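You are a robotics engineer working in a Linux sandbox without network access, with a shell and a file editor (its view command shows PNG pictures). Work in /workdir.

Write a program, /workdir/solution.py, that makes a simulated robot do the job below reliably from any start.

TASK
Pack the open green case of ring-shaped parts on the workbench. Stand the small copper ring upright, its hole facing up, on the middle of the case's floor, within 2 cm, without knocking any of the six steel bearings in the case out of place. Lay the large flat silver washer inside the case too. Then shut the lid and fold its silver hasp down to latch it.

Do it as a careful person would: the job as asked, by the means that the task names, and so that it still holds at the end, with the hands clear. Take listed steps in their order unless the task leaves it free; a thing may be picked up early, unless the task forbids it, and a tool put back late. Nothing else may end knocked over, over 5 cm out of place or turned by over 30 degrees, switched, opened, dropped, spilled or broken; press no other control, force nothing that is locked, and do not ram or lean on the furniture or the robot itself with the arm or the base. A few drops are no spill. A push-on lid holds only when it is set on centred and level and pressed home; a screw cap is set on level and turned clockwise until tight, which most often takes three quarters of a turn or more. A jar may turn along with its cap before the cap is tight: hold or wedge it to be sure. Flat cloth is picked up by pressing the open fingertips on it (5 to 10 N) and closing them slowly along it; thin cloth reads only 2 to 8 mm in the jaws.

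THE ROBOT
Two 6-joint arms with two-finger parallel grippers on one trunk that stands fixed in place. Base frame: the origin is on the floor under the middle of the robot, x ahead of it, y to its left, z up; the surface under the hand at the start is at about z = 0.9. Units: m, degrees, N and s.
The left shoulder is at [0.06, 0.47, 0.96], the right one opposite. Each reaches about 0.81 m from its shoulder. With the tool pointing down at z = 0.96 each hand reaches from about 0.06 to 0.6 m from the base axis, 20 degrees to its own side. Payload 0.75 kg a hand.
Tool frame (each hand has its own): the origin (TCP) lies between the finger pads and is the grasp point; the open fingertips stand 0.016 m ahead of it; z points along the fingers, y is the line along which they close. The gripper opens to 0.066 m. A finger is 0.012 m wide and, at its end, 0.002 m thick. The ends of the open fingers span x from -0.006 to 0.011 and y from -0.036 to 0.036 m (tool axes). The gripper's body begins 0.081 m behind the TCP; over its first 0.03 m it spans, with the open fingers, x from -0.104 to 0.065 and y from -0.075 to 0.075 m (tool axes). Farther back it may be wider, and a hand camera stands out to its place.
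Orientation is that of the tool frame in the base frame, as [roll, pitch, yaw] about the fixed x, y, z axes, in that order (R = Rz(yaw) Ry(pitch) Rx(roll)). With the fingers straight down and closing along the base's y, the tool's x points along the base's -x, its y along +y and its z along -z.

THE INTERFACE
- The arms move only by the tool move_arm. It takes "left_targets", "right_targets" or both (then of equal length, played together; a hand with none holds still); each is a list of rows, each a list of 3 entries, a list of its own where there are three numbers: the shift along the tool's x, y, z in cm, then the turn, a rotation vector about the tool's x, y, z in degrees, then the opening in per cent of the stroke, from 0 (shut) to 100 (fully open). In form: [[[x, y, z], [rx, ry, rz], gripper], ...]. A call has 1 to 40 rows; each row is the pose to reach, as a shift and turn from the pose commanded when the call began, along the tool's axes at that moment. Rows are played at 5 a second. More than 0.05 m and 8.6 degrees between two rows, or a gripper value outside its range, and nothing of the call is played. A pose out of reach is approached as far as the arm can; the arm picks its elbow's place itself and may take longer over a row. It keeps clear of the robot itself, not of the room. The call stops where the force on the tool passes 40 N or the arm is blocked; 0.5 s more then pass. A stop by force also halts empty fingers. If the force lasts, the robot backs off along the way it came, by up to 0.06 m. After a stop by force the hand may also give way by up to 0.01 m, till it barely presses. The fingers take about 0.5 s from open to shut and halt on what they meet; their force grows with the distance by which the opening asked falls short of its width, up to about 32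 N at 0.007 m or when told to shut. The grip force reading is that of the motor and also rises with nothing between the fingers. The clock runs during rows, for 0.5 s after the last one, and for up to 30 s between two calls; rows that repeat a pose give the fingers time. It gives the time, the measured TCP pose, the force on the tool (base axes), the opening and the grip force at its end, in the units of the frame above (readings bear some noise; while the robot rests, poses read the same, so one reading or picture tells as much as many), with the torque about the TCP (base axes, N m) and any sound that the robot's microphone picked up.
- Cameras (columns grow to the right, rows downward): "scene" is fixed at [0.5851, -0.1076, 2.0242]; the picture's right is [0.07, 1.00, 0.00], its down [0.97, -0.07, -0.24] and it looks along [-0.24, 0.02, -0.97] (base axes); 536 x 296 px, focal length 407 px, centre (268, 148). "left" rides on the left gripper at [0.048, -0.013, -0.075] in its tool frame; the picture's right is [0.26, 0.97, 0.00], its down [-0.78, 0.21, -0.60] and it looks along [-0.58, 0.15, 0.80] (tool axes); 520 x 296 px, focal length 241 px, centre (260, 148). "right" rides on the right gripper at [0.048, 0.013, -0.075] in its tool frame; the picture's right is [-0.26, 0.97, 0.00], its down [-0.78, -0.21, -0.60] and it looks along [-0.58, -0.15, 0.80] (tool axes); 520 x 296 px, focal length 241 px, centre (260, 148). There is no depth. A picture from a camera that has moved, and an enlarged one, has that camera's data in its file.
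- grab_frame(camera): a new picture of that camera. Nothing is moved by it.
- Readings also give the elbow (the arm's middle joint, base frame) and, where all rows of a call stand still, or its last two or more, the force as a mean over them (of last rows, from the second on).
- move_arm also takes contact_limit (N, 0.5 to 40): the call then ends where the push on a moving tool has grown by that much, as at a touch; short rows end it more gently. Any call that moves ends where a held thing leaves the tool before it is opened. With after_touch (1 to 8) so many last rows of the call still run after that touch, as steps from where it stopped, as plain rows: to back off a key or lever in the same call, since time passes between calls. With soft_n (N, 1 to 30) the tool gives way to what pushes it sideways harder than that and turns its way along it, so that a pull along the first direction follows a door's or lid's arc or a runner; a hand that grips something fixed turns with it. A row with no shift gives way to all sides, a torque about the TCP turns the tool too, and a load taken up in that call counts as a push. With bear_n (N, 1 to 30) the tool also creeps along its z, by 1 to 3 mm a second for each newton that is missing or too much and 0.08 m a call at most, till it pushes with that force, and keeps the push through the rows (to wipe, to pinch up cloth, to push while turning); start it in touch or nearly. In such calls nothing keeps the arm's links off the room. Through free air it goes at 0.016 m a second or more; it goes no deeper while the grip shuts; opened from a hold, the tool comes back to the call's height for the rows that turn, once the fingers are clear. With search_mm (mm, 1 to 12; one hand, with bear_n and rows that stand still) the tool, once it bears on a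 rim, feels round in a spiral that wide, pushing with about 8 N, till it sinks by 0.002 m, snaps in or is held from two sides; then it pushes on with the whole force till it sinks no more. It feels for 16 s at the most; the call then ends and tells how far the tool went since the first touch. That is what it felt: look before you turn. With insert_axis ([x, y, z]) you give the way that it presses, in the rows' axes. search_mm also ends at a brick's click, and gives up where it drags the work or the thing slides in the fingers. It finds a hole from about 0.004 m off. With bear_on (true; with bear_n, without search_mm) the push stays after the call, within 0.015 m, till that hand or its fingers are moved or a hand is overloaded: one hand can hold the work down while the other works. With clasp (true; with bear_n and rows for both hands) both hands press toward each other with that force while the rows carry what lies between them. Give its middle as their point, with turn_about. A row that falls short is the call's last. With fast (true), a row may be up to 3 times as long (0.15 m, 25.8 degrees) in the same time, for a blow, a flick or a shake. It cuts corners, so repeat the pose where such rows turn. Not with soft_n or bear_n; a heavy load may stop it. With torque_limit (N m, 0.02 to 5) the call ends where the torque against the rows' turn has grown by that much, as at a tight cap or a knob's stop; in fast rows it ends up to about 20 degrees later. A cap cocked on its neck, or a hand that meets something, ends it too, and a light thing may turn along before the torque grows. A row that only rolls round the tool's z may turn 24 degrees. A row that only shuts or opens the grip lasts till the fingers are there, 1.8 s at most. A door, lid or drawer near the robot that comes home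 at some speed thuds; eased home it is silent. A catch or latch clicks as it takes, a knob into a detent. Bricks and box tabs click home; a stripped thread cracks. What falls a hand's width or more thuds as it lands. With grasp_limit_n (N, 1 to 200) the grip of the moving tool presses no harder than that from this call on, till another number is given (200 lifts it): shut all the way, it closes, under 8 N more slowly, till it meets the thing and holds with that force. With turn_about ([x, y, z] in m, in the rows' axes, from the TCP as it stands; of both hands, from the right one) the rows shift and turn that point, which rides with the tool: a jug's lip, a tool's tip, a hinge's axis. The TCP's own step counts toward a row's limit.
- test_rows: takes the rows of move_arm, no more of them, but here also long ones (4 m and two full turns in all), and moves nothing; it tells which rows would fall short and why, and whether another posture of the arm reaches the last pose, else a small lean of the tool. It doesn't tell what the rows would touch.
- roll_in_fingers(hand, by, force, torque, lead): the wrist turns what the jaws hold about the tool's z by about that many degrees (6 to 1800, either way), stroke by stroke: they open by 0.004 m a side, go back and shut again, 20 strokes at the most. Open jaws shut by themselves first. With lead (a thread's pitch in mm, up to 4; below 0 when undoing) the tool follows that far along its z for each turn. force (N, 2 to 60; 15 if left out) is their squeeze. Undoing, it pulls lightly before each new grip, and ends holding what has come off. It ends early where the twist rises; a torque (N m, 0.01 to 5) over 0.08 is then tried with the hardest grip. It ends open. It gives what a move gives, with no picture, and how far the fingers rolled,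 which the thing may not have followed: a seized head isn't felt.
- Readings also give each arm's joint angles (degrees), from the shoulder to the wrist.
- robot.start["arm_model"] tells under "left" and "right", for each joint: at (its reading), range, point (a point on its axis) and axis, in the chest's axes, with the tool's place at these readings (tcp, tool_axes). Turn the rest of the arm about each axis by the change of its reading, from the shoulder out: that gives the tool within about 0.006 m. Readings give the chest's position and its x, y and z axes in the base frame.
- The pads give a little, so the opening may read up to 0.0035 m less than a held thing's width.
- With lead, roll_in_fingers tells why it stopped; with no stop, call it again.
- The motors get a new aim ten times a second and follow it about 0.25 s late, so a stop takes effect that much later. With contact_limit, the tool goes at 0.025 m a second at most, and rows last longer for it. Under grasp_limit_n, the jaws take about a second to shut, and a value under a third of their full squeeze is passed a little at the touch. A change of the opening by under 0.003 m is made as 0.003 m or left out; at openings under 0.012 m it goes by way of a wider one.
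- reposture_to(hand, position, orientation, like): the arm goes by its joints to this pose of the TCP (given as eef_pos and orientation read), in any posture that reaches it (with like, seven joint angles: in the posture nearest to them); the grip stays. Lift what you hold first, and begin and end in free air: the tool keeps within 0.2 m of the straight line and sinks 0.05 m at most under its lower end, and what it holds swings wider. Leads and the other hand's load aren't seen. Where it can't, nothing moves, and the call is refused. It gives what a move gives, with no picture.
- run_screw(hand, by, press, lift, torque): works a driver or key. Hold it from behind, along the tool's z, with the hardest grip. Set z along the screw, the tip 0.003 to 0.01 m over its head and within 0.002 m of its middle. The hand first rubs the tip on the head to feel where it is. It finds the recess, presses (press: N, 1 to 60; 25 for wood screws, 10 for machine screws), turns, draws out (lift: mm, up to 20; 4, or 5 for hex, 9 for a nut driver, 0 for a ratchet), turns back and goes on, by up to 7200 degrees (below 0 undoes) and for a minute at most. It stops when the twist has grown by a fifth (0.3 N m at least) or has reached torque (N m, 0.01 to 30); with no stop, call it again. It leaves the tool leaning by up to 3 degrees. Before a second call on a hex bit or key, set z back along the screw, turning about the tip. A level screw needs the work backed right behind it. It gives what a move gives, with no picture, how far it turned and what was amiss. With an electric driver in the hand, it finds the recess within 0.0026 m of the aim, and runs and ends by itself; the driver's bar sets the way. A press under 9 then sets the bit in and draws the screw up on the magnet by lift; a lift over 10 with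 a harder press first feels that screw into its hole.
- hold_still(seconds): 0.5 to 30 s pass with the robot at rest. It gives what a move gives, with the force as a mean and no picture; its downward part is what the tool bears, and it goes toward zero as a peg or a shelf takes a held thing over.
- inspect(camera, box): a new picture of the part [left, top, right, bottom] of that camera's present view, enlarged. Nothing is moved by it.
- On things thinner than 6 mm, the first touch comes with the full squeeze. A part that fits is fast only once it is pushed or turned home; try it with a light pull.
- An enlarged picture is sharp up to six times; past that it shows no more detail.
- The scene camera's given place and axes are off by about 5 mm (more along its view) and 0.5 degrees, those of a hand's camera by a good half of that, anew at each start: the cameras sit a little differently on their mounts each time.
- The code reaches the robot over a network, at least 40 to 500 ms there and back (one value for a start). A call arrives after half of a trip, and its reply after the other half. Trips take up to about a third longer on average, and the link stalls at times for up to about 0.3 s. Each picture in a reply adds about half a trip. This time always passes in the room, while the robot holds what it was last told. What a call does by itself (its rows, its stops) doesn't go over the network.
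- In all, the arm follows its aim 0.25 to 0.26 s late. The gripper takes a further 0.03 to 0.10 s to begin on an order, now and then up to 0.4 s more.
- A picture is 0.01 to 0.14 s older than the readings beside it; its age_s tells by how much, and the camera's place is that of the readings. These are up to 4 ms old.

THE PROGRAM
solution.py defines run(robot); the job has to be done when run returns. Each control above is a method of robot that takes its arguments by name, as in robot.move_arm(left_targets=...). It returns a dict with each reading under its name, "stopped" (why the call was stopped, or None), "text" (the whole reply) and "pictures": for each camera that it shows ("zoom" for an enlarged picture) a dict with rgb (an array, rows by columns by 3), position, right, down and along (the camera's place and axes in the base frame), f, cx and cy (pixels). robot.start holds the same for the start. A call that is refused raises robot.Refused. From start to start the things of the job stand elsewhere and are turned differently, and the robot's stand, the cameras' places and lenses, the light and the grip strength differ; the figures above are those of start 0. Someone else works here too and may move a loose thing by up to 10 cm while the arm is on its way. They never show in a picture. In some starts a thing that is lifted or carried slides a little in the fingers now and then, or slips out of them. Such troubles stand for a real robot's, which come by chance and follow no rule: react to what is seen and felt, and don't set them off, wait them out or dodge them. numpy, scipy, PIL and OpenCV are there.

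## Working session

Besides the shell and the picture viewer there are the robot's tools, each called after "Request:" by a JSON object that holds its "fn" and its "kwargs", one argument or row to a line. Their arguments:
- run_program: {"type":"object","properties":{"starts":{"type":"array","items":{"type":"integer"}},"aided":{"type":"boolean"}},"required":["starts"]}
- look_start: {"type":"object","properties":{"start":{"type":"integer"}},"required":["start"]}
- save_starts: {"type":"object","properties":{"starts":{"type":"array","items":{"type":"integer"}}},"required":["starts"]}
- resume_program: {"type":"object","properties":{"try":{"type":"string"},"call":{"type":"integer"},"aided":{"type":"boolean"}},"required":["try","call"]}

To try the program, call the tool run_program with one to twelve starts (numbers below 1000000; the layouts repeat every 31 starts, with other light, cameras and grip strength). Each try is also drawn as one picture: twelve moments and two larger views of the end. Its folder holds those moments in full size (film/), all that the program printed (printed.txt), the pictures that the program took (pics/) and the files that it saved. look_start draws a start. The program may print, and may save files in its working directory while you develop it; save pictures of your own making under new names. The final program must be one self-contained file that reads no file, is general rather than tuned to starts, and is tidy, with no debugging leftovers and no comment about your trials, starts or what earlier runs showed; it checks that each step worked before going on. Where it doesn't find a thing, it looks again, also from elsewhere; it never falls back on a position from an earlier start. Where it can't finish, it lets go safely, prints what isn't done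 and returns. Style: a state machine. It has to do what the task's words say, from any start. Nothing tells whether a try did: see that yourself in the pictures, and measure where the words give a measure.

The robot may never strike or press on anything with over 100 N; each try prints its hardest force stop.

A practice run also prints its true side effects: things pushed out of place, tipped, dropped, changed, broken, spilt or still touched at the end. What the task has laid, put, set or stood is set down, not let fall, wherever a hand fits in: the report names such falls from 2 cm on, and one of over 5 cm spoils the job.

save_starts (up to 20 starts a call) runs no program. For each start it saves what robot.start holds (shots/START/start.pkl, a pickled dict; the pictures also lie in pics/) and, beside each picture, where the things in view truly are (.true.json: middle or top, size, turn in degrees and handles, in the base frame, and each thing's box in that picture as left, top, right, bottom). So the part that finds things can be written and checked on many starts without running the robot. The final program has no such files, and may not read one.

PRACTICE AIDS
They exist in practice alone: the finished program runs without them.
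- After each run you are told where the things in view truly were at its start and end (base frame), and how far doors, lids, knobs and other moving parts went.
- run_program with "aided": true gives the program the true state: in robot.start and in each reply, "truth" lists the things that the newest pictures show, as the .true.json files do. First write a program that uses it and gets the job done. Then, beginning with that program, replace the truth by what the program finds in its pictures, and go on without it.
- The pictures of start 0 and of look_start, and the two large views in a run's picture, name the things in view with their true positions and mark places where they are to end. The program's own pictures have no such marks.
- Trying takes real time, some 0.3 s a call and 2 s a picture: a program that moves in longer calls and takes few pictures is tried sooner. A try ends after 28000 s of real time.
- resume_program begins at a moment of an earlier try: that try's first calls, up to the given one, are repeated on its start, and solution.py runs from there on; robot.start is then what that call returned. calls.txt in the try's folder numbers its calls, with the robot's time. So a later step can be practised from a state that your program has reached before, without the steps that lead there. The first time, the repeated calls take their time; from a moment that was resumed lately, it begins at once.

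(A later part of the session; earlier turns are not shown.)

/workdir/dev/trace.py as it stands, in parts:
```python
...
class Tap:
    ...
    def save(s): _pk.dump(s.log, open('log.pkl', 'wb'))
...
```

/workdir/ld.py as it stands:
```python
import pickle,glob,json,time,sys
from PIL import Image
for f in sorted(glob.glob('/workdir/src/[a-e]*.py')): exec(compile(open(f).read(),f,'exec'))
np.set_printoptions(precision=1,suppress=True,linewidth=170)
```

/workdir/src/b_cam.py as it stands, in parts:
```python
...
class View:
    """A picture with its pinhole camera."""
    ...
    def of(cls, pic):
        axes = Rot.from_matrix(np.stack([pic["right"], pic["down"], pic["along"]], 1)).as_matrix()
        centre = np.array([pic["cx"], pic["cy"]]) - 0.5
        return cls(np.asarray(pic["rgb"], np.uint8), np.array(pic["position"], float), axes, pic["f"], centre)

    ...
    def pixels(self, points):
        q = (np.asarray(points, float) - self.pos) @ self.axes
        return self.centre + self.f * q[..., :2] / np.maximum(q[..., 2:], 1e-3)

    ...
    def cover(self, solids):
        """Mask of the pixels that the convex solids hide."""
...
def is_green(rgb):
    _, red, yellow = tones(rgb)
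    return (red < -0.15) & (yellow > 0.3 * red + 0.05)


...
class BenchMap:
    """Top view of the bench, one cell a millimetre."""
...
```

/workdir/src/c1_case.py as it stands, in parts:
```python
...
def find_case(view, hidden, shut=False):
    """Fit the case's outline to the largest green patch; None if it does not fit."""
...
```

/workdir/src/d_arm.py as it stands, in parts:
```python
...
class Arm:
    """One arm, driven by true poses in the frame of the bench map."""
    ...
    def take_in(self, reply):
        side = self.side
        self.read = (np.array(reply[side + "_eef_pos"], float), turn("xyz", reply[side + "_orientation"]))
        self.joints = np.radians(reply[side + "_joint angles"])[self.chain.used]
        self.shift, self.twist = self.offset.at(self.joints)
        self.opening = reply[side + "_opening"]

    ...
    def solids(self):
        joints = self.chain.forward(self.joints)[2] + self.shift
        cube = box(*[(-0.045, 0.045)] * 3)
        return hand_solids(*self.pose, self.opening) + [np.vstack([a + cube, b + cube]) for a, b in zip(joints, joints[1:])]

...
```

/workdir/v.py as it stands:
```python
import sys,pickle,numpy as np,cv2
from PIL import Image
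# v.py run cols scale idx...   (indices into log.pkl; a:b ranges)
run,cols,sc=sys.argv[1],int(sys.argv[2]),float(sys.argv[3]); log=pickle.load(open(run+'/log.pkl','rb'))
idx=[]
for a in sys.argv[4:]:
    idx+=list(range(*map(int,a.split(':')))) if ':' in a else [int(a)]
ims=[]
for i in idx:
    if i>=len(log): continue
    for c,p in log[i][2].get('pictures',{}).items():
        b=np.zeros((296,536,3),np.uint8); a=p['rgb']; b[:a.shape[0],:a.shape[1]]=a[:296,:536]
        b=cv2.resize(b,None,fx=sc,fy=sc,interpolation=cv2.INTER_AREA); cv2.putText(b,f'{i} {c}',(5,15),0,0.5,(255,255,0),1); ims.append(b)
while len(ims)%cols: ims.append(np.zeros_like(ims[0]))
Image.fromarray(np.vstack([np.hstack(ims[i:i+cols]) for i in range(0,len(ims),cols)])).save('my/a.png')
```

View /workdir/runs/022_start45/film.png

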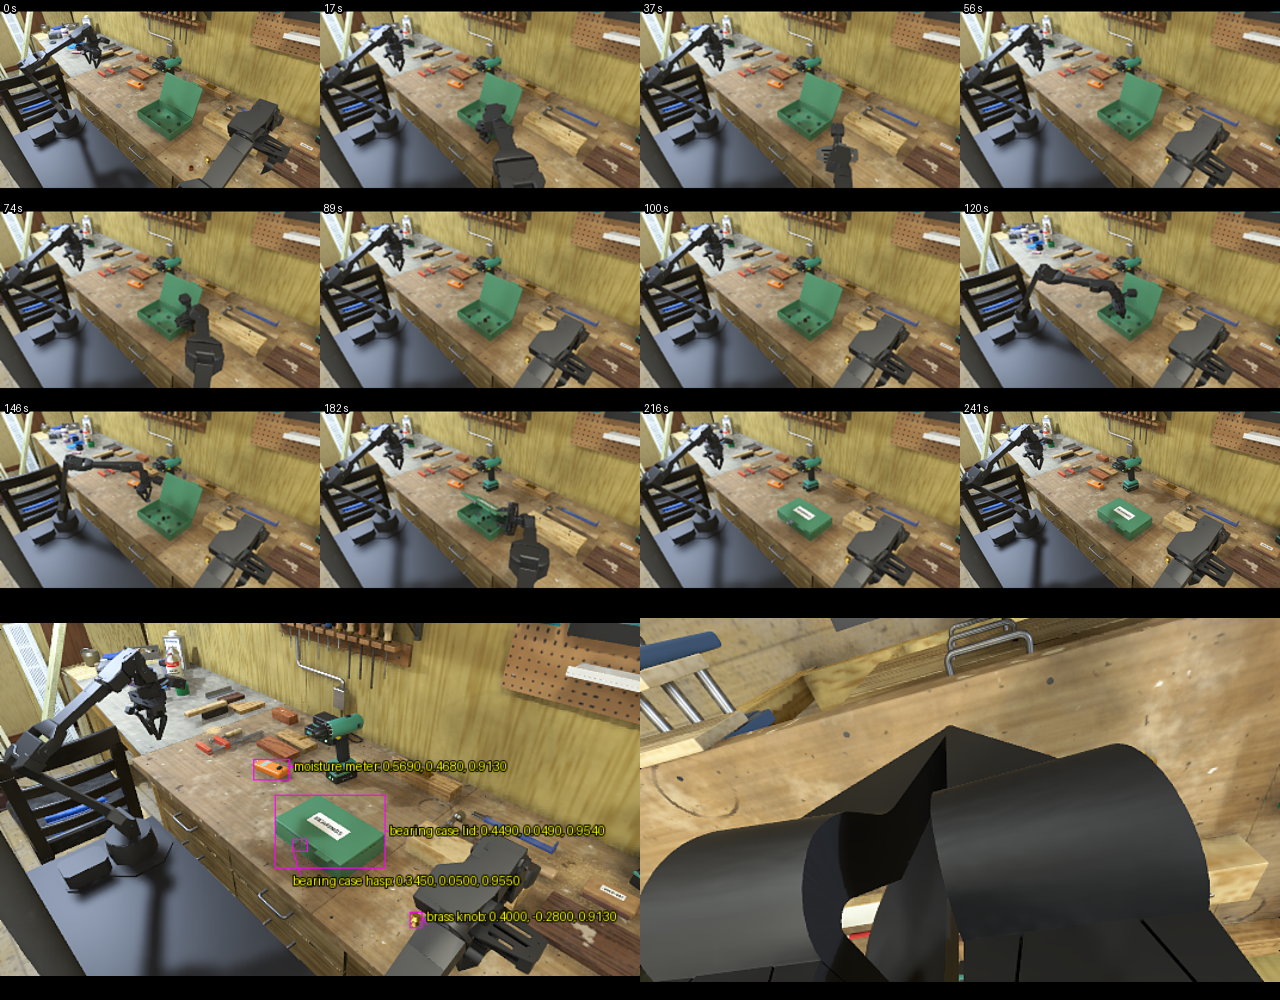

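```bash
cd /workdir && grep -B400 'place_washer shut_lid' runs/022_start45/trace.txt | grep -v 'sightings.*\[\]$' | cut -c1-170
```

```text
   = truth 1 copper ferrule ([314, -258, 908], '', 0)
   = truth 1 fender washer ([349, 347, 901], '', 0)
   = truth 1 bearing case lid 110
   = truth 1 bearing case hasp 80
1 t2 move l True to [ 209.9  469.8 1160. ] err [-1.3  0.   1.8] 0.6 F [7.9 2.4 7.6] open 66.0
2 t3 move r True to [ 209.9 -470.2 1160. ] err [-0.2 -1.3  1.5] 0.5 F [7.1 0.1 8.9] open 66.0
8 t3 find_case Case([451.4  47.4] -2.4 105.5)
9 t3 find_case Case([450.3  44.6] -0.6 105.0)
10 t3 find_bearings [[-38, -81], [-40, -4], [-42, 75]]
10 t3 sightings washer [Part([345.3 328.6 900. ] None 3.50)]
11 t3 sightings washer [Part([345.3 329.6 900. ] None 5.97)]
   = truth 12 bearing case ([450, 50, 924], '', 0)
12 t10 move l True to [ 300.   264.6 1010. ] err [0.7 1.9 1.9] 0.6 F [-8.5  8.6 -3.8] open 66.0
13 t10 look left True [  3.9 -11.7  -5.2] [ 3.4 -2.  -0.3] mount True
14 t14 move l True to [ 209.9  469.8 1160. ] err [-0.  -1.  -0.9] 0.3 F [ 0.2 -2.4 -8.6] open 66.0
15 t17 move r True to [ 300.  -175.4 1010. ] err [ 0.6 -1.7 -1.5] 0.7 F [ -7.8 -11.3  -4.3] open 66.0
16 t17 look right True [ 3.8  1.6 -0.3] [-1.6 -4.3  3. ] mount True
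17 t21 move r True to [ 209.9 -470.2 1160. ] err [-1.1  0.2  0.1] 0.4 F [ 0.1  2.3 -9.7] open 66.0
17 t21 survey place_ring
18 t21 find_case Case([450.2  44.4] -0.6 104.9)
24 t24 move r True to [ 300.  -399.7 1070. ] err [-2.3 -2.2  3.3] 0.9 F [ 1.1 -1.3  7.6] open 66.0
25 t24 look right False [-1.2 -6.7 -2.4] [-3.7 -2.6  2. ] mount True
26 t26 move r True to [ 380.  -376.2 1070. ] err [-3.5 -2.6  1.5] 0.4 F [-12.   -4.4  -7.5] open 66.0
27 t26 look right False [-0.8 -5.7 -0.1] [-4.1 -2.8  2.2] mount True
28 t28 move r True to [ 380.  -235.1 1070. ] err [-0.  -1.2 -0.2] 0.5 F [-11.6 -11.3  -9.2] open 66.0
29 t28 look right True [ 3.8  2.  -0.6] [-2.7 -4.3  2.4] mount True
30 t30 move r True to [ 300.  -211.6 1070. ] err [-0.4 -0.7 -0.7] 0.7 F [12.4 10.3  4.9] open 66.0
31 t30 look right True [ 5.2  0.3 -2.6] [-2.1 -4.1  2.2] mount True
31 t30 sightings ring [Part([ 316.8 -263.   900. ] None 0.61)]
32 t33 move r True to [ 209.9 -470.2 1160. ] err [-1.4  2.1 -1.8] 0.3 F [ 0.8  2.  -9.3] open 66.0
32 t33 plan Plan(4.4 right [45 35] [75 35] [448.8 -85.6 450.2  44.4 905. ])
33 t37 move r True to [ 314.1 -265.6  986. ] err [ 0.8 -1.4  1.6] 0.8 F [0.4 2.5 7.8] open 38.0
34 t37 look right True [1.2 0.5 2.3] [-2.8 -4.1  3. ] mount True
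   = truth 35 copper ferrule ([290, -319, 908], '', 1)
35 t39 move r True to [ 314.1 -265.6  947.7] err [ 1.1 -1.3  3.1] 0.7 F [1.3 1.3 7.8] open 38.0
   = truth 36 copper ferrule ([286, -329, 908], '', 0)
36 t39 look right False [0.  1.6 2.4] [-2.6 -4.   3.6] mount True
36 t39 take False
37 t40 move r True to [ 315.2 -266.9  986. ] err [-0.4 -0.7  1. ] 0.7 F [  0.2   1.1 -11.1] open 38.0
38 t43 move r True to [ 209.9 -470.2 1160. ] err [-2.1 -0.1 -0.8] 1.0 F [ -6.6   1.9 -13.5] open 38.0
38 t43 place_ring place_ring
39 t43 find_case Case([450.4  44.3] -0.3 104.2)
45 t46 move r True to [ 300.  -399.7 1070. ] err [-1.  -3.2  2.2] 0.7 F [ 1.4 -1.4  7.5] open 66.0
46 t46 look right False [ 5.1 -7.3  0.1] [-3.4 -2.8  1.8] mount True
47 t48 move r True to [ 380.  -376.2 1070. ] err [-1.9 -2.2  0.5] 0.4 F [-10.8  -4.7  -6.6] open 66.0
48 t48 look right False [ 5.  -4.8  2.4] [-3.5 -3.   2.1] mount True
49 t51 move r True to [ 380.  -235.1 1070. ] err [-0.8 -2.8 -0.7] 0.5 F [-11.1 -10.   -9. ] open 66.0
50 t51 look right True [ 4.6  1.1 -0.6] [-2.4 -4.   2.4] mount True
51 t53 move r True to [ 300.  -211.6 1070. ] err [-0.5 -1.5 -2. ] 0.5 F [-0.1 -1.7 -9.3] open 66.0
52 t53 look right True [ 4.8 -0.3 -3. ] [-1.9 -4.2  2.2] mount True
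52 t53 sightings ring [Part([ 289.4 -334.4  900. ] None 1.14)]
53 t56 move r True to [ 209.9 -470.2 1160. ] err [-1.6  0.2  0.4] 0.2 F [ 0.2  2.8 -9.1] open 66.0
53 t56 plan Plan(4.4 right [30 35] [75 35] [449.7 -85.7 450.4  44.3 905. ])
54 t59 move r True to [ 286.2 -336.2  986. ] err [-0.  -3.1  3.3] 0.6 F [-0.8  1.7  7.7] open 38.0
55 t59 look right True [4.3 0.8 4.1] [-3.4 -4.1  3.1] mount True
56 t61 move r True to [ 286.2 -336.2  947.7] err [ 1.4 -3.8  3.5] 0.7 F [ 1.8 -1.1  7.5] open 38.0
57 t61 look right False [3.4 2.1 3.9] [-3.3 -3.9  3.7] mount True
57 t61 sightings ring [Part([ 290.5 -332.2  900. ] None 1.12)]
58 t62 move r True to [ 287.3 -334.1  947.7] err [ 0.5 -0.7 -2.2] 0.4 F [-7.7 -5.8 -1.5] open 38.0
59 t65 move r True to [ 287.3 -334.1  921.7] err [ 1.1  1.7 -0.7] 0.7 F [0.  0.8 8.3] open 38.0
60 t66 set_grip open 18.8
60 t66 take True
   = truth 61 copper ferrule ([287, -327, 969], '', 0)
61 t68 move r True to [ 288.6 -332.3  986. ] err [ 0.8  1.8 -4.4] 0.5 F [  0.8   1.7 -11.3] open 18.8
   = truth 62 copper ferrule ([445, -83, 964], '', 1)
62 t71 move r True to [448.8 -89.2 986. ] err [ -1.2   2.6 -12.8] 1.2 F [-16.2 -10.4  -3.8] open 18.8
63 t71 find_case Case([450.3  34.6] 0.4 105.0)
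   = truth 64 copper ferrule ([446, -83, 969], '', 2)
64 t72 move r True to [447.6 -86.6 986. ] err [ 1.5  0.5 -7.5] 1.1 F [-5.6 -4.6 -8.7] open 18.8
   = truth 65 copper ferrule ([445, -91, 964], '', 1)
65 t74 move r True to [450.3 -99.  986. ] err [ -2.    4.5 -12. ] 1.1 F [-14.4 -10.2  -3.7] open 18.8
66 t74 find_case Case([450.4  34.6] 0.3 103.7)
   = truth 67 copper ferrule ([446, -91, 965], '', 1)
67 t74 look right True [-2.3  0.8 -6.2] [-2.6 -4.8  1.9] mount True
   = truth 68 copper ferrule ([445, 40, 961], '', 1)
68 t77 move r True to [449.4  31.  986. ] err [ -2.2   3.7 -16.8] 1.4 F [-21.  -21.1  -6.6] open 18.8
68 t77 carry True
   = truth 69 copper ferrule ([447, 41, 932], '', 0)
69 t78 move r True to [449.4  31.  939.6] err [-1.5  3.6  0.6] 0.5 F [6.2 7.  1.3] open 18.8
   = truth 70 copper ferrule ([449, 38, 931], '', 0)
70 t79 move r True to [449.4  31.  939.6] err [ 0.6  1.2 -0.5] 0.2 F [12.4 13.   3.9] open 18.8
   = truth 71 copper ferrule ([451, 40, 913], '', 0)
71 t81 move r True to [449.4  31.  919.6] err [3.3 3.1 1.3] 1.0 F [11.7 10.9 15.5] open 18.8
   = truth 72 copper ferrule ([451, 41, 913], '', 0)
72 t82 set_grip open 27.6
72 t82 set_down True
73 t84 move r True to [452.2  33.9 986. ] err [  2.    0.9 -14.2] 1.2 F [ 2.4  2.6 -7.6] open 27.8
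74 t89 move r True to [ 209.9 -470.2 1160. ] err [ 4.7  2.8 -5.8] 1.2 F [ -2.7   2.4 -11.6] open 27.8
74 t89 place_ring place_ring
75 t89 find_case Case([451.3  44.2] -1.1 104.4)
82 t92 move l True to [ 300.   399.3 1070. ] err [-2.1  0.4  1.9] 0.4 F [0.8 1.1 6.9] open 66.0
83 t92 look left True [ -3.2 -14.9  -9.2] [ 3.9 -0.3  0.6] mount True
84 t95 move l True to [ 380.   375.8 1070. ] err [-1.1  1.8  0.8] 0.3 F [-9.7  4.  -7.4] open 66.0
85 t95 look left True [ -3.2 -16.   -9.6] [ 3.8 -0.4  0.7] mount True
86 t97 move l True to [ 380.   234.9 1070. ] err [-1.6  1.1  0.3] 0.6 F [-10.7   8.9  -9.2] open 66.0
87 t97 look left True [  1.2 -11.4  -6.1] [ 3.2 -1.7  0.6] mount True
87 t97 sightings ring [Part([448.9  29.2 905. ] None 0.43)]
88 t100 move l True to [ 209.9  469.8 1160. ] err [-2.7 -0.2 -0.7] 0.3 F [ 2.  -1.9 -9. ] open 66.0
88 t100 plan Plan(1.5 left [315  18] [330  18] [451.3  44.2 451.3  44.2 905. ])
89 t105 move l True to [448.6  29.5 986. ] err [ 1.6  2.  -1.5] 0.6 F [-17.6  17.3  -6.7] open 38.0
90 t105 look left False [  3.2 -13.5  -5.5] [ 2.9 -2.1  0.4] mount True
91 t107 move l True to [448.6  29.5 952.7] err [2.3 1.6 0.3] 0.5 F [ 3.3 -2.8  7.2] open 38.0
92 t107 look left False [  2.6 -13.7  -5.4] [ 2.9 -2.1  0.1] mount True
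92 t107 sightings ring [Part([451.8  27.  905. ] None 0.98)]
93 t108 move l True to [451.6  27.3 952.7] err [ 0.6 -1.4 -4.9] 0.6 F [-15.6  17.   -5.1] open 38.0
94 t109 move l True to [451.6  27.3 952.7] err [-0.5 -1.9 -2.3] 0.5 F [ 17.6 -18.8   1.5] open 38.0
95 t110 move l True to [451.6  27.3 952.7] err [0.1 0.2 0.1] 0.2 F [ 18.4 -19.8   2.6] open 38.0
96 t112 move l True to [451.6  27.3 926.7] err [0.5 1.7 0.4] 0.4 F [ 2.8 -2.7  6.6] open 38.0
   = truth 97 copper ferrule ([453, 42, 913], '', 0)
97 t114 set_grip open 18.3
97 t114 take True
   = truth 98 copper ferrule ([454, 43, 973], '', 1)
98 t115 move l True to [452.3  29.3 986. ] err [1.6 0.4 0.5] 0.4 F [-1.4  2.9 -9.1] open 18.3
   = truth 99 copper ferrule ([450, 58, 972], '', 0)
99 t117 move l True to [451.   44.4 986. ] err [-1.9  0.7 -0.3] 0.2 F [-16.5  16.7  -6.6] open 18.3
100 t117 find_case Case([450.7  45.2] 0.5 106.0)
101 t117 look left False [  3.3 -13.5  -4.6] [ 2.8 -2.2  0.4] mount True
102 t119 move l True to [451.   44.4 986. ] err [-1.6  0.5 -0.1] 0.2 F [-15.4  14.5  -6.3] open 18.3
102 t119 carry True
   = truth 103 copper ferrule ([451, 58, 927], '', 0)
103 t120 move l True to [451.   44.4 940.8] err [-1.2  1.  -0.7] 0.1 F [ 4.3 -4.1  6.6] open 18.3
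   = truth 104 copper ferrule ([452, 57, 913], '', 0)
104 t122 move l True to [451.   44.4 920.8] err [-0.3 -0.2  5.5] 0.5 F [ 5.2 -4.7 12.4] open 17.7
105 t124 set_grip open 27.7
105 t124 set_down True
106 t125 move l True to [450.1  44.9 986. ] err [ 0.   0.5 -1.9] 0.4 F [-1.7  1.1 -9. ] open 27.7
107 t130 move l True to [ 209.9  469.8 1160. ] err [-1.5 -2.7  0.3] 0.8 F [ 2.  -2.7 -8.7] open 27.7
107 t130 place_ring place_ring
108 t130 find_case Case([450.9  44. ] -1.5 104.3)
109 t130 sightings ring [Part([449.9  47.5 905. ] None 0.98)]
109 t130 place_ring place_washer
110 t130 find_case Case([450.9  44.2] -1.1 104.4)
111 t130 sightings washer [Part([345.3 329.6 900. ] None 5.51)]
111 t130 plan Plan(0.5 left [330  10] [300  10] [453.4 174.2 455.9  98.1 905. ])
112 t134 move l True to [347.6 328.3 986. ] err [-1.6 -1.8  0.1] 0.7 F [0.3 0.1 6.3] open 51.7
113 t134 look left True [ -0.5 -15.5  -7.4] [ 3.8 -0.5 -0.5] mount True
114 t136 move l True to [347.6 328.3 954.1] err [-1.9 -0.7  2.1] 0.8 F [ 0.8 -2.2  6.6] open 51.7
115 t136 look left True [ -0.5 -16.9  -6.7] [ 3.8 -0.4 -0.9] mount True
115 t136 sightings washer [Part([345.3 328.6 900. ] None 3.76)]
116 t138 move l True to [347.6 327.3 931.1] err [-1.  -0.6  1.8] 0.7 F [ 0.7 -0.6  8.1] open 51.7
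117 t138 look left True [ -0.8 -17.4  -5.5] [ 3.7 -0.3 -1.2] mount True
117 t138 sightings washer [Part([345.3 327.6 900. ] None 2.80)]
118 t140 move l True to [347.6 326.3 913.1] err [-0.3 -0.   2.2] 1.0 F [1.6 0.2 7.3] open 51.7
   = truth 119 fender washer ([349, 346, 901], '', 0)
119 t142 set_grip open 32.0
119 t142 take True
   = truth 120 fender washer ([348, 347, 971], '', 1)
120 t144 move l True to [347.2 326.3 986. ] err [-1.2  1.3 -1.7] 0.5 F [-0.6 -0.1 -8.3] open 32.0
   = truth 121 fender washer ([452, 189, 969], '', 0)
121 t146 move l True to [454.7 171.9 986. ] err [-1.4 -0.8 -0.2] 0.3 F [-16.1   9.2  -5.4] open 32.0
122 t146 find_case Case([450.8  44.6] 0.1 104.8)
123 t146 look left True [ -2.  -13.4  -7.7] [ 4.  -1.  -0.4] mount True
   = truth 124 fender washer ([458, 111, 972], '', 0)
124 t148 move l True to [457.2  95.9 986. ] err [-1.5  0.2 -0.3] 0.2 F [-16.3  14.6  -5.7] open 32.0
124 t148 carry True
   = truth 125 fender washer ([458, 111, 921], '', 0)
125 t150 move l True to [457.2  95.9 934.2] err [-0.8 -0.8  0.9] 0.2 F [ 3.1 -2.2  4.9] open 32.0
   = truth 126 fender washer ([459, 110, 906], '', 0)
126 t152 move l True to [457.2  95.9 914.2] err [-0.  -1.5  5.5] 0.9 F [ 8.9 -7.4 15.9] open 32.0
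127 t153 set_grip open 43.9
127 t153 set_down True
128 t155 move l True to [457.9  94.8 986. ] err [ 0.4 -1.1  0. ] 0.1 F [ 1.5  0.4 -8.6] open 44.0
129 t160 move l True to [ 209.9  469.8 1160. ] err [-1.2 -3.5 -3. ] 0.7 F [ 1.8 -1.7 -8.7] open 44.0
129 t160 place_washer place_washer
130 t160 find_case Case([450.9  44.4] -0.5 104.8)
131 t160 sightings washer [Part([455.9  99.1 905. ] None 11.76)]
132 t160 find_case Case([451.   44.5] -0.6 104.7)
133 t160 sightings ring [Part([449.8  47.2 905. ] None 1.07)]
134 t160 find_bearings [[-38, -81], [-41, -4], [-42, 75], [6, 10]]
134 t160 bearings_in_place 3
134 t160 place_washer shut_lid
```

```bash
cd /workdir && cat > t_bear.py <<'EOF'
import pickle,sys,numpy as np
for run in sys.argv[1:]:
    log=pickle.load(open('runs/%s/log.pkl'%run,'rb')); seen={}
    print(run)
    for i,(n,k,r) in enumerate(log):
        for t in r.get('truth',[]):
            if 'ball' in t['name']:
                key=tuple(np.round(np.array(t['centre'])*1000).astype(int).tolist()); seen.setdefault(key,[]).append(i)
    for key,v in sorted(seen.items()): print('  ',key,v[0],v[-1])
EOF
python t_bear.py 022_start45 022_start76
```

```text
022_start45
   (410, -30, 908) 12 174
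   (410, 50, 908) 0 177
   (410, 130, 908) 16 174
   (485, -30, 908) 12 174
   (485, 50, 908) 4 177
   (485, 130, 908) 13 126
   (519, 148, 908) 127 174
022_start76
   (393, -35, 908) 87 128
   (394, -35, 908) 129 135
   (394, -34, 908) 136 136
   (395, -32, 908) 137 137
   (396, -32, 908) 138 140
   (400, -31, 908) 141 147
   (410, -30, 908) 16 86
   (410, 50, 908) 0 86
   (410, 130, 908) 0 86
   (411, 48, 908) 87 135
   (411, 128, 908) 87 135
   (411, 129, 908) 136 136
   (412, 49, 908) 136 136
   (412, 131, 908) 137 140
   (413, 51, 908) 137 140
   (420, 52, 908) 141 148
   (421, 132, 908) 141 147
   (485, -30, 908) 13 86
   (485, 50, 908) 0 86
   (485, 130, 908) 12 86
   (486, 49, 908) 87 135
   (486, 129, 908) 87 135
   (486, 130, 908) 136 136
   (487, -31, 908) 87 135
   (487, 50, 908) 136 136
   (487, 132, 908) 137 140
   (488, -30, 908) 136 136
   (488, 52, 908) 137 140
   (489, -28, 908) 137 140
   (494, -29, 908) 141 147
   (495, 51, 908) 141 148
   (496, 131, 908) 141 147
```

```bash
cd /workdir && grep -n 'find_bearings\|find_case\| plan ' runs/022_start76/trace.txt | cut -c1-130 | head -40; python v.py runs/022_start45 3 0.9 9 10 63 87 101 152 && cp my/a.png my/b.png && python v.py runs/022_start76 3 0.9 7:12 16 && python -c "
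from PIL import Image; import numpy as np
Image.fromarray(np.vstack([np.array(Image.open('my/b.png')),np.array(Image.open('my/a.png'))])).save('my/a.png')"
```

```text
7:7 t3 find_case Case([452.2  67.7] -0.4 109.7)
8:8 t3 find_case Case([451.4  67. ] -0.3 110.1)
9:9 t3 find_bearings [[-41, 8], [35, 7], [-41, 88], [35, 88]]
28:18 t21 find_case Case([451.5  66.9] -0.3 110.1)
30:19 t21 plan Plan(4.9 right [90 35] [75 35] [366.  -52.7 451.5  66.9 905. ])
45:29 t38 find_case Case([451.9  67. ] -0.3 110.0)
62:38 t54 find_case Case([451.3  66.7] -0.3 110.0)
79:51 t66 find_case Case([451.3  66.7] -0.2 110.0)
81:52 t66 plan Plan(3.5 left [345  35] [270  35] [366.3  67.1 447.  -13.2 905. ])
99:65 t86 find_case Case([451.3  66.7] -0.2 110.0)
105:70 t86 plan Plan(3.6 left [345  35] [270  35] [366.3  67.1 447.  -13.3 905. ])
122:81 t105 find_case Case([451.6  66.6] -0.3 109.9)
142:90 t120 find_case Case([453.   65.4] 0.4 110.1)
164:107 t142 find_case Case([453.2  65.5] 0.3 110.1)
180:120 t154 find_bearings [[-41, 8], [35, 8], [-42, 88], [34, 88], [3, 33], [1, 5]]
183:121 t154 find_case Case([453.1  65.5] 0.3 110.1)
184:122 t154 find_bearings [[-41, 8], [35, 8], [-42, 88], [34, 88], [3, 33], [1, 5]]
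188:125 t163 find_case None
199:132 t184 find_case Case([452.5  64.6] 1.0 0.1)
201:133 t184 find_case Case([452.4  64.8] 0.8 0.0)
203:135 t189 find_case Case([452.3  64.9] 0.8 0.0)
```

View /workdir/my/a.png

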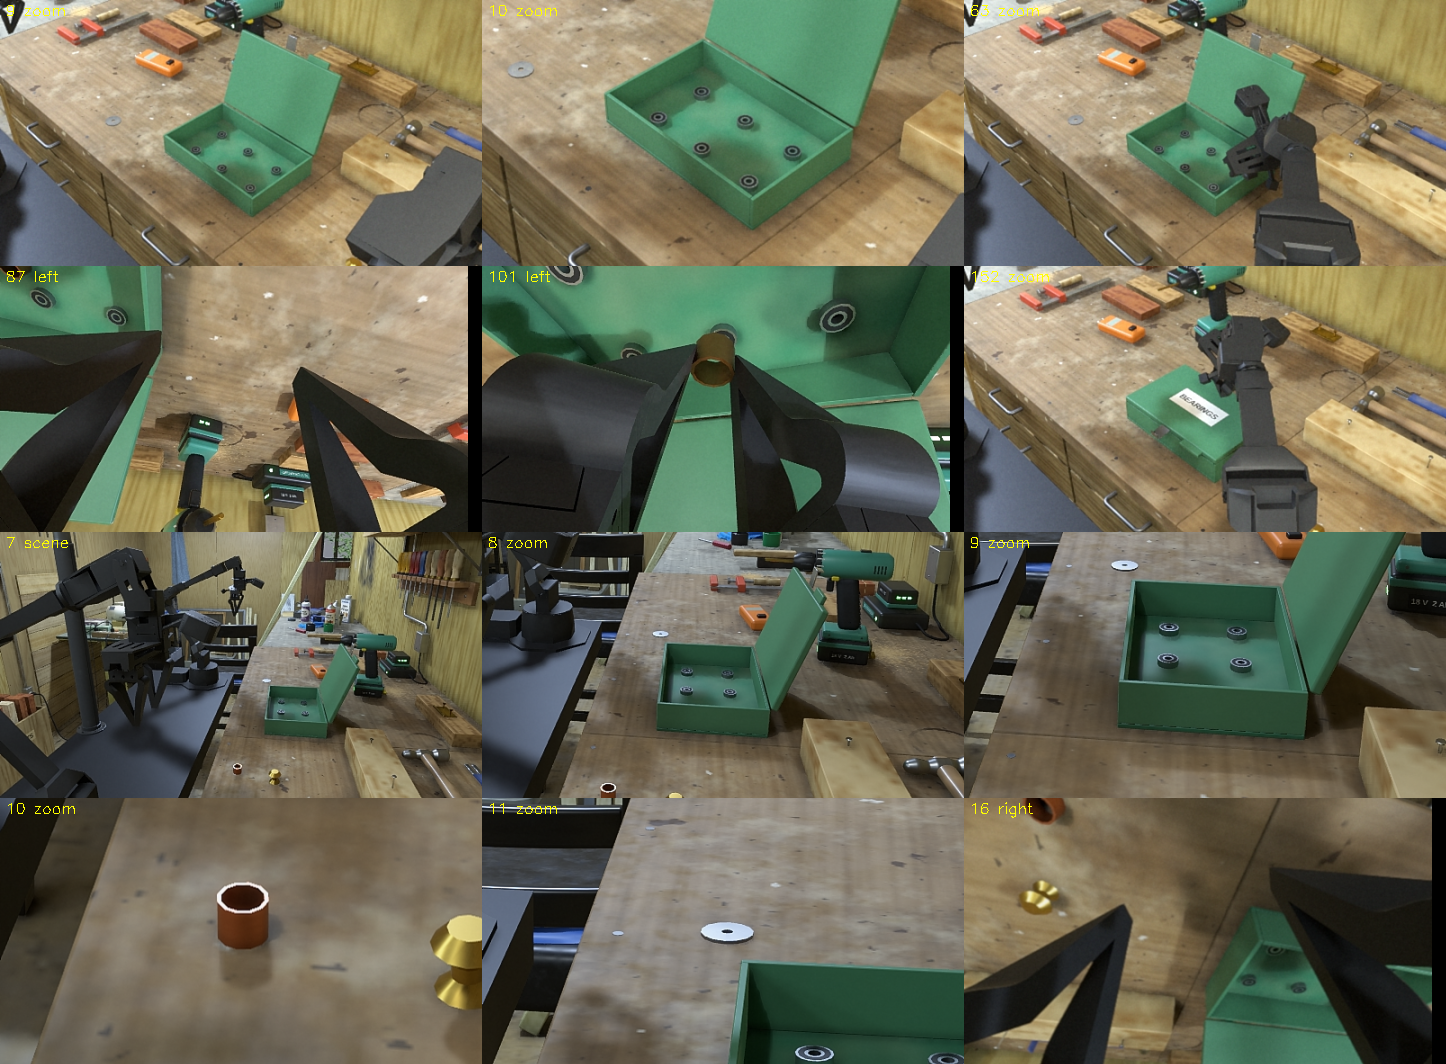

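```bash
cd /workdir && cat > t_b2.py <<'EOF'
exec(open('ld.py').read())
class R:
    def __init__(s,st): s.start=st
log=pickle.load(open('runs/022_start45/log.pkl','rb'))
arms=[Arm(R(log[0][2]),side,BenchMap()) for side in ('left','right')]
out=[]
for i in (10,9,63,152):
    last=[l[2] for l in log[:i] if 'left_eef_pos' in l[2]][-1]
    for a in arms: a.take_in(last)
    v=View.of(log[i][2]['pictures']['zoom']); h=v.cover(arms[0].solids()+arms[1].solids())
    g=is_green(cv2.GaussianBlur(v.rgb,(0,0),0.7))
    im=v.rgb.copy(); im[g]=im[g]*0.5+np.array([0,0,127]); im[h]=im[h]*0.6+np.array([100,0,0])
    c=find_case(v,h,i==152) if i!=10 else None
    if c:
        print(i,c.middle*1000,c.yaw,c.lid)
        for s in c.solids(): cv2.polylines(im,[cv2.convexHull(v.pixels(s).round().astype(np.int32))],True,(255,255,0),1)
    out.append(im)
Image.fromarray(cv2.resize(np.vstack([np.hstack(out[:2]),np.hstack(out[2:])]),None,fx=1.4,fy=1.4)).save('my/a.png')
EOF
python t_b2.py
```

```text
9 [450.3  44.6   0. ] -0.5573334875085841 105.03177558262456
63 [450.3  34.6   0. ] 0.5532818735141976 106.01683639653173
152 [450.8  34.3   0. ] 0.8457830274225211 0.0
```

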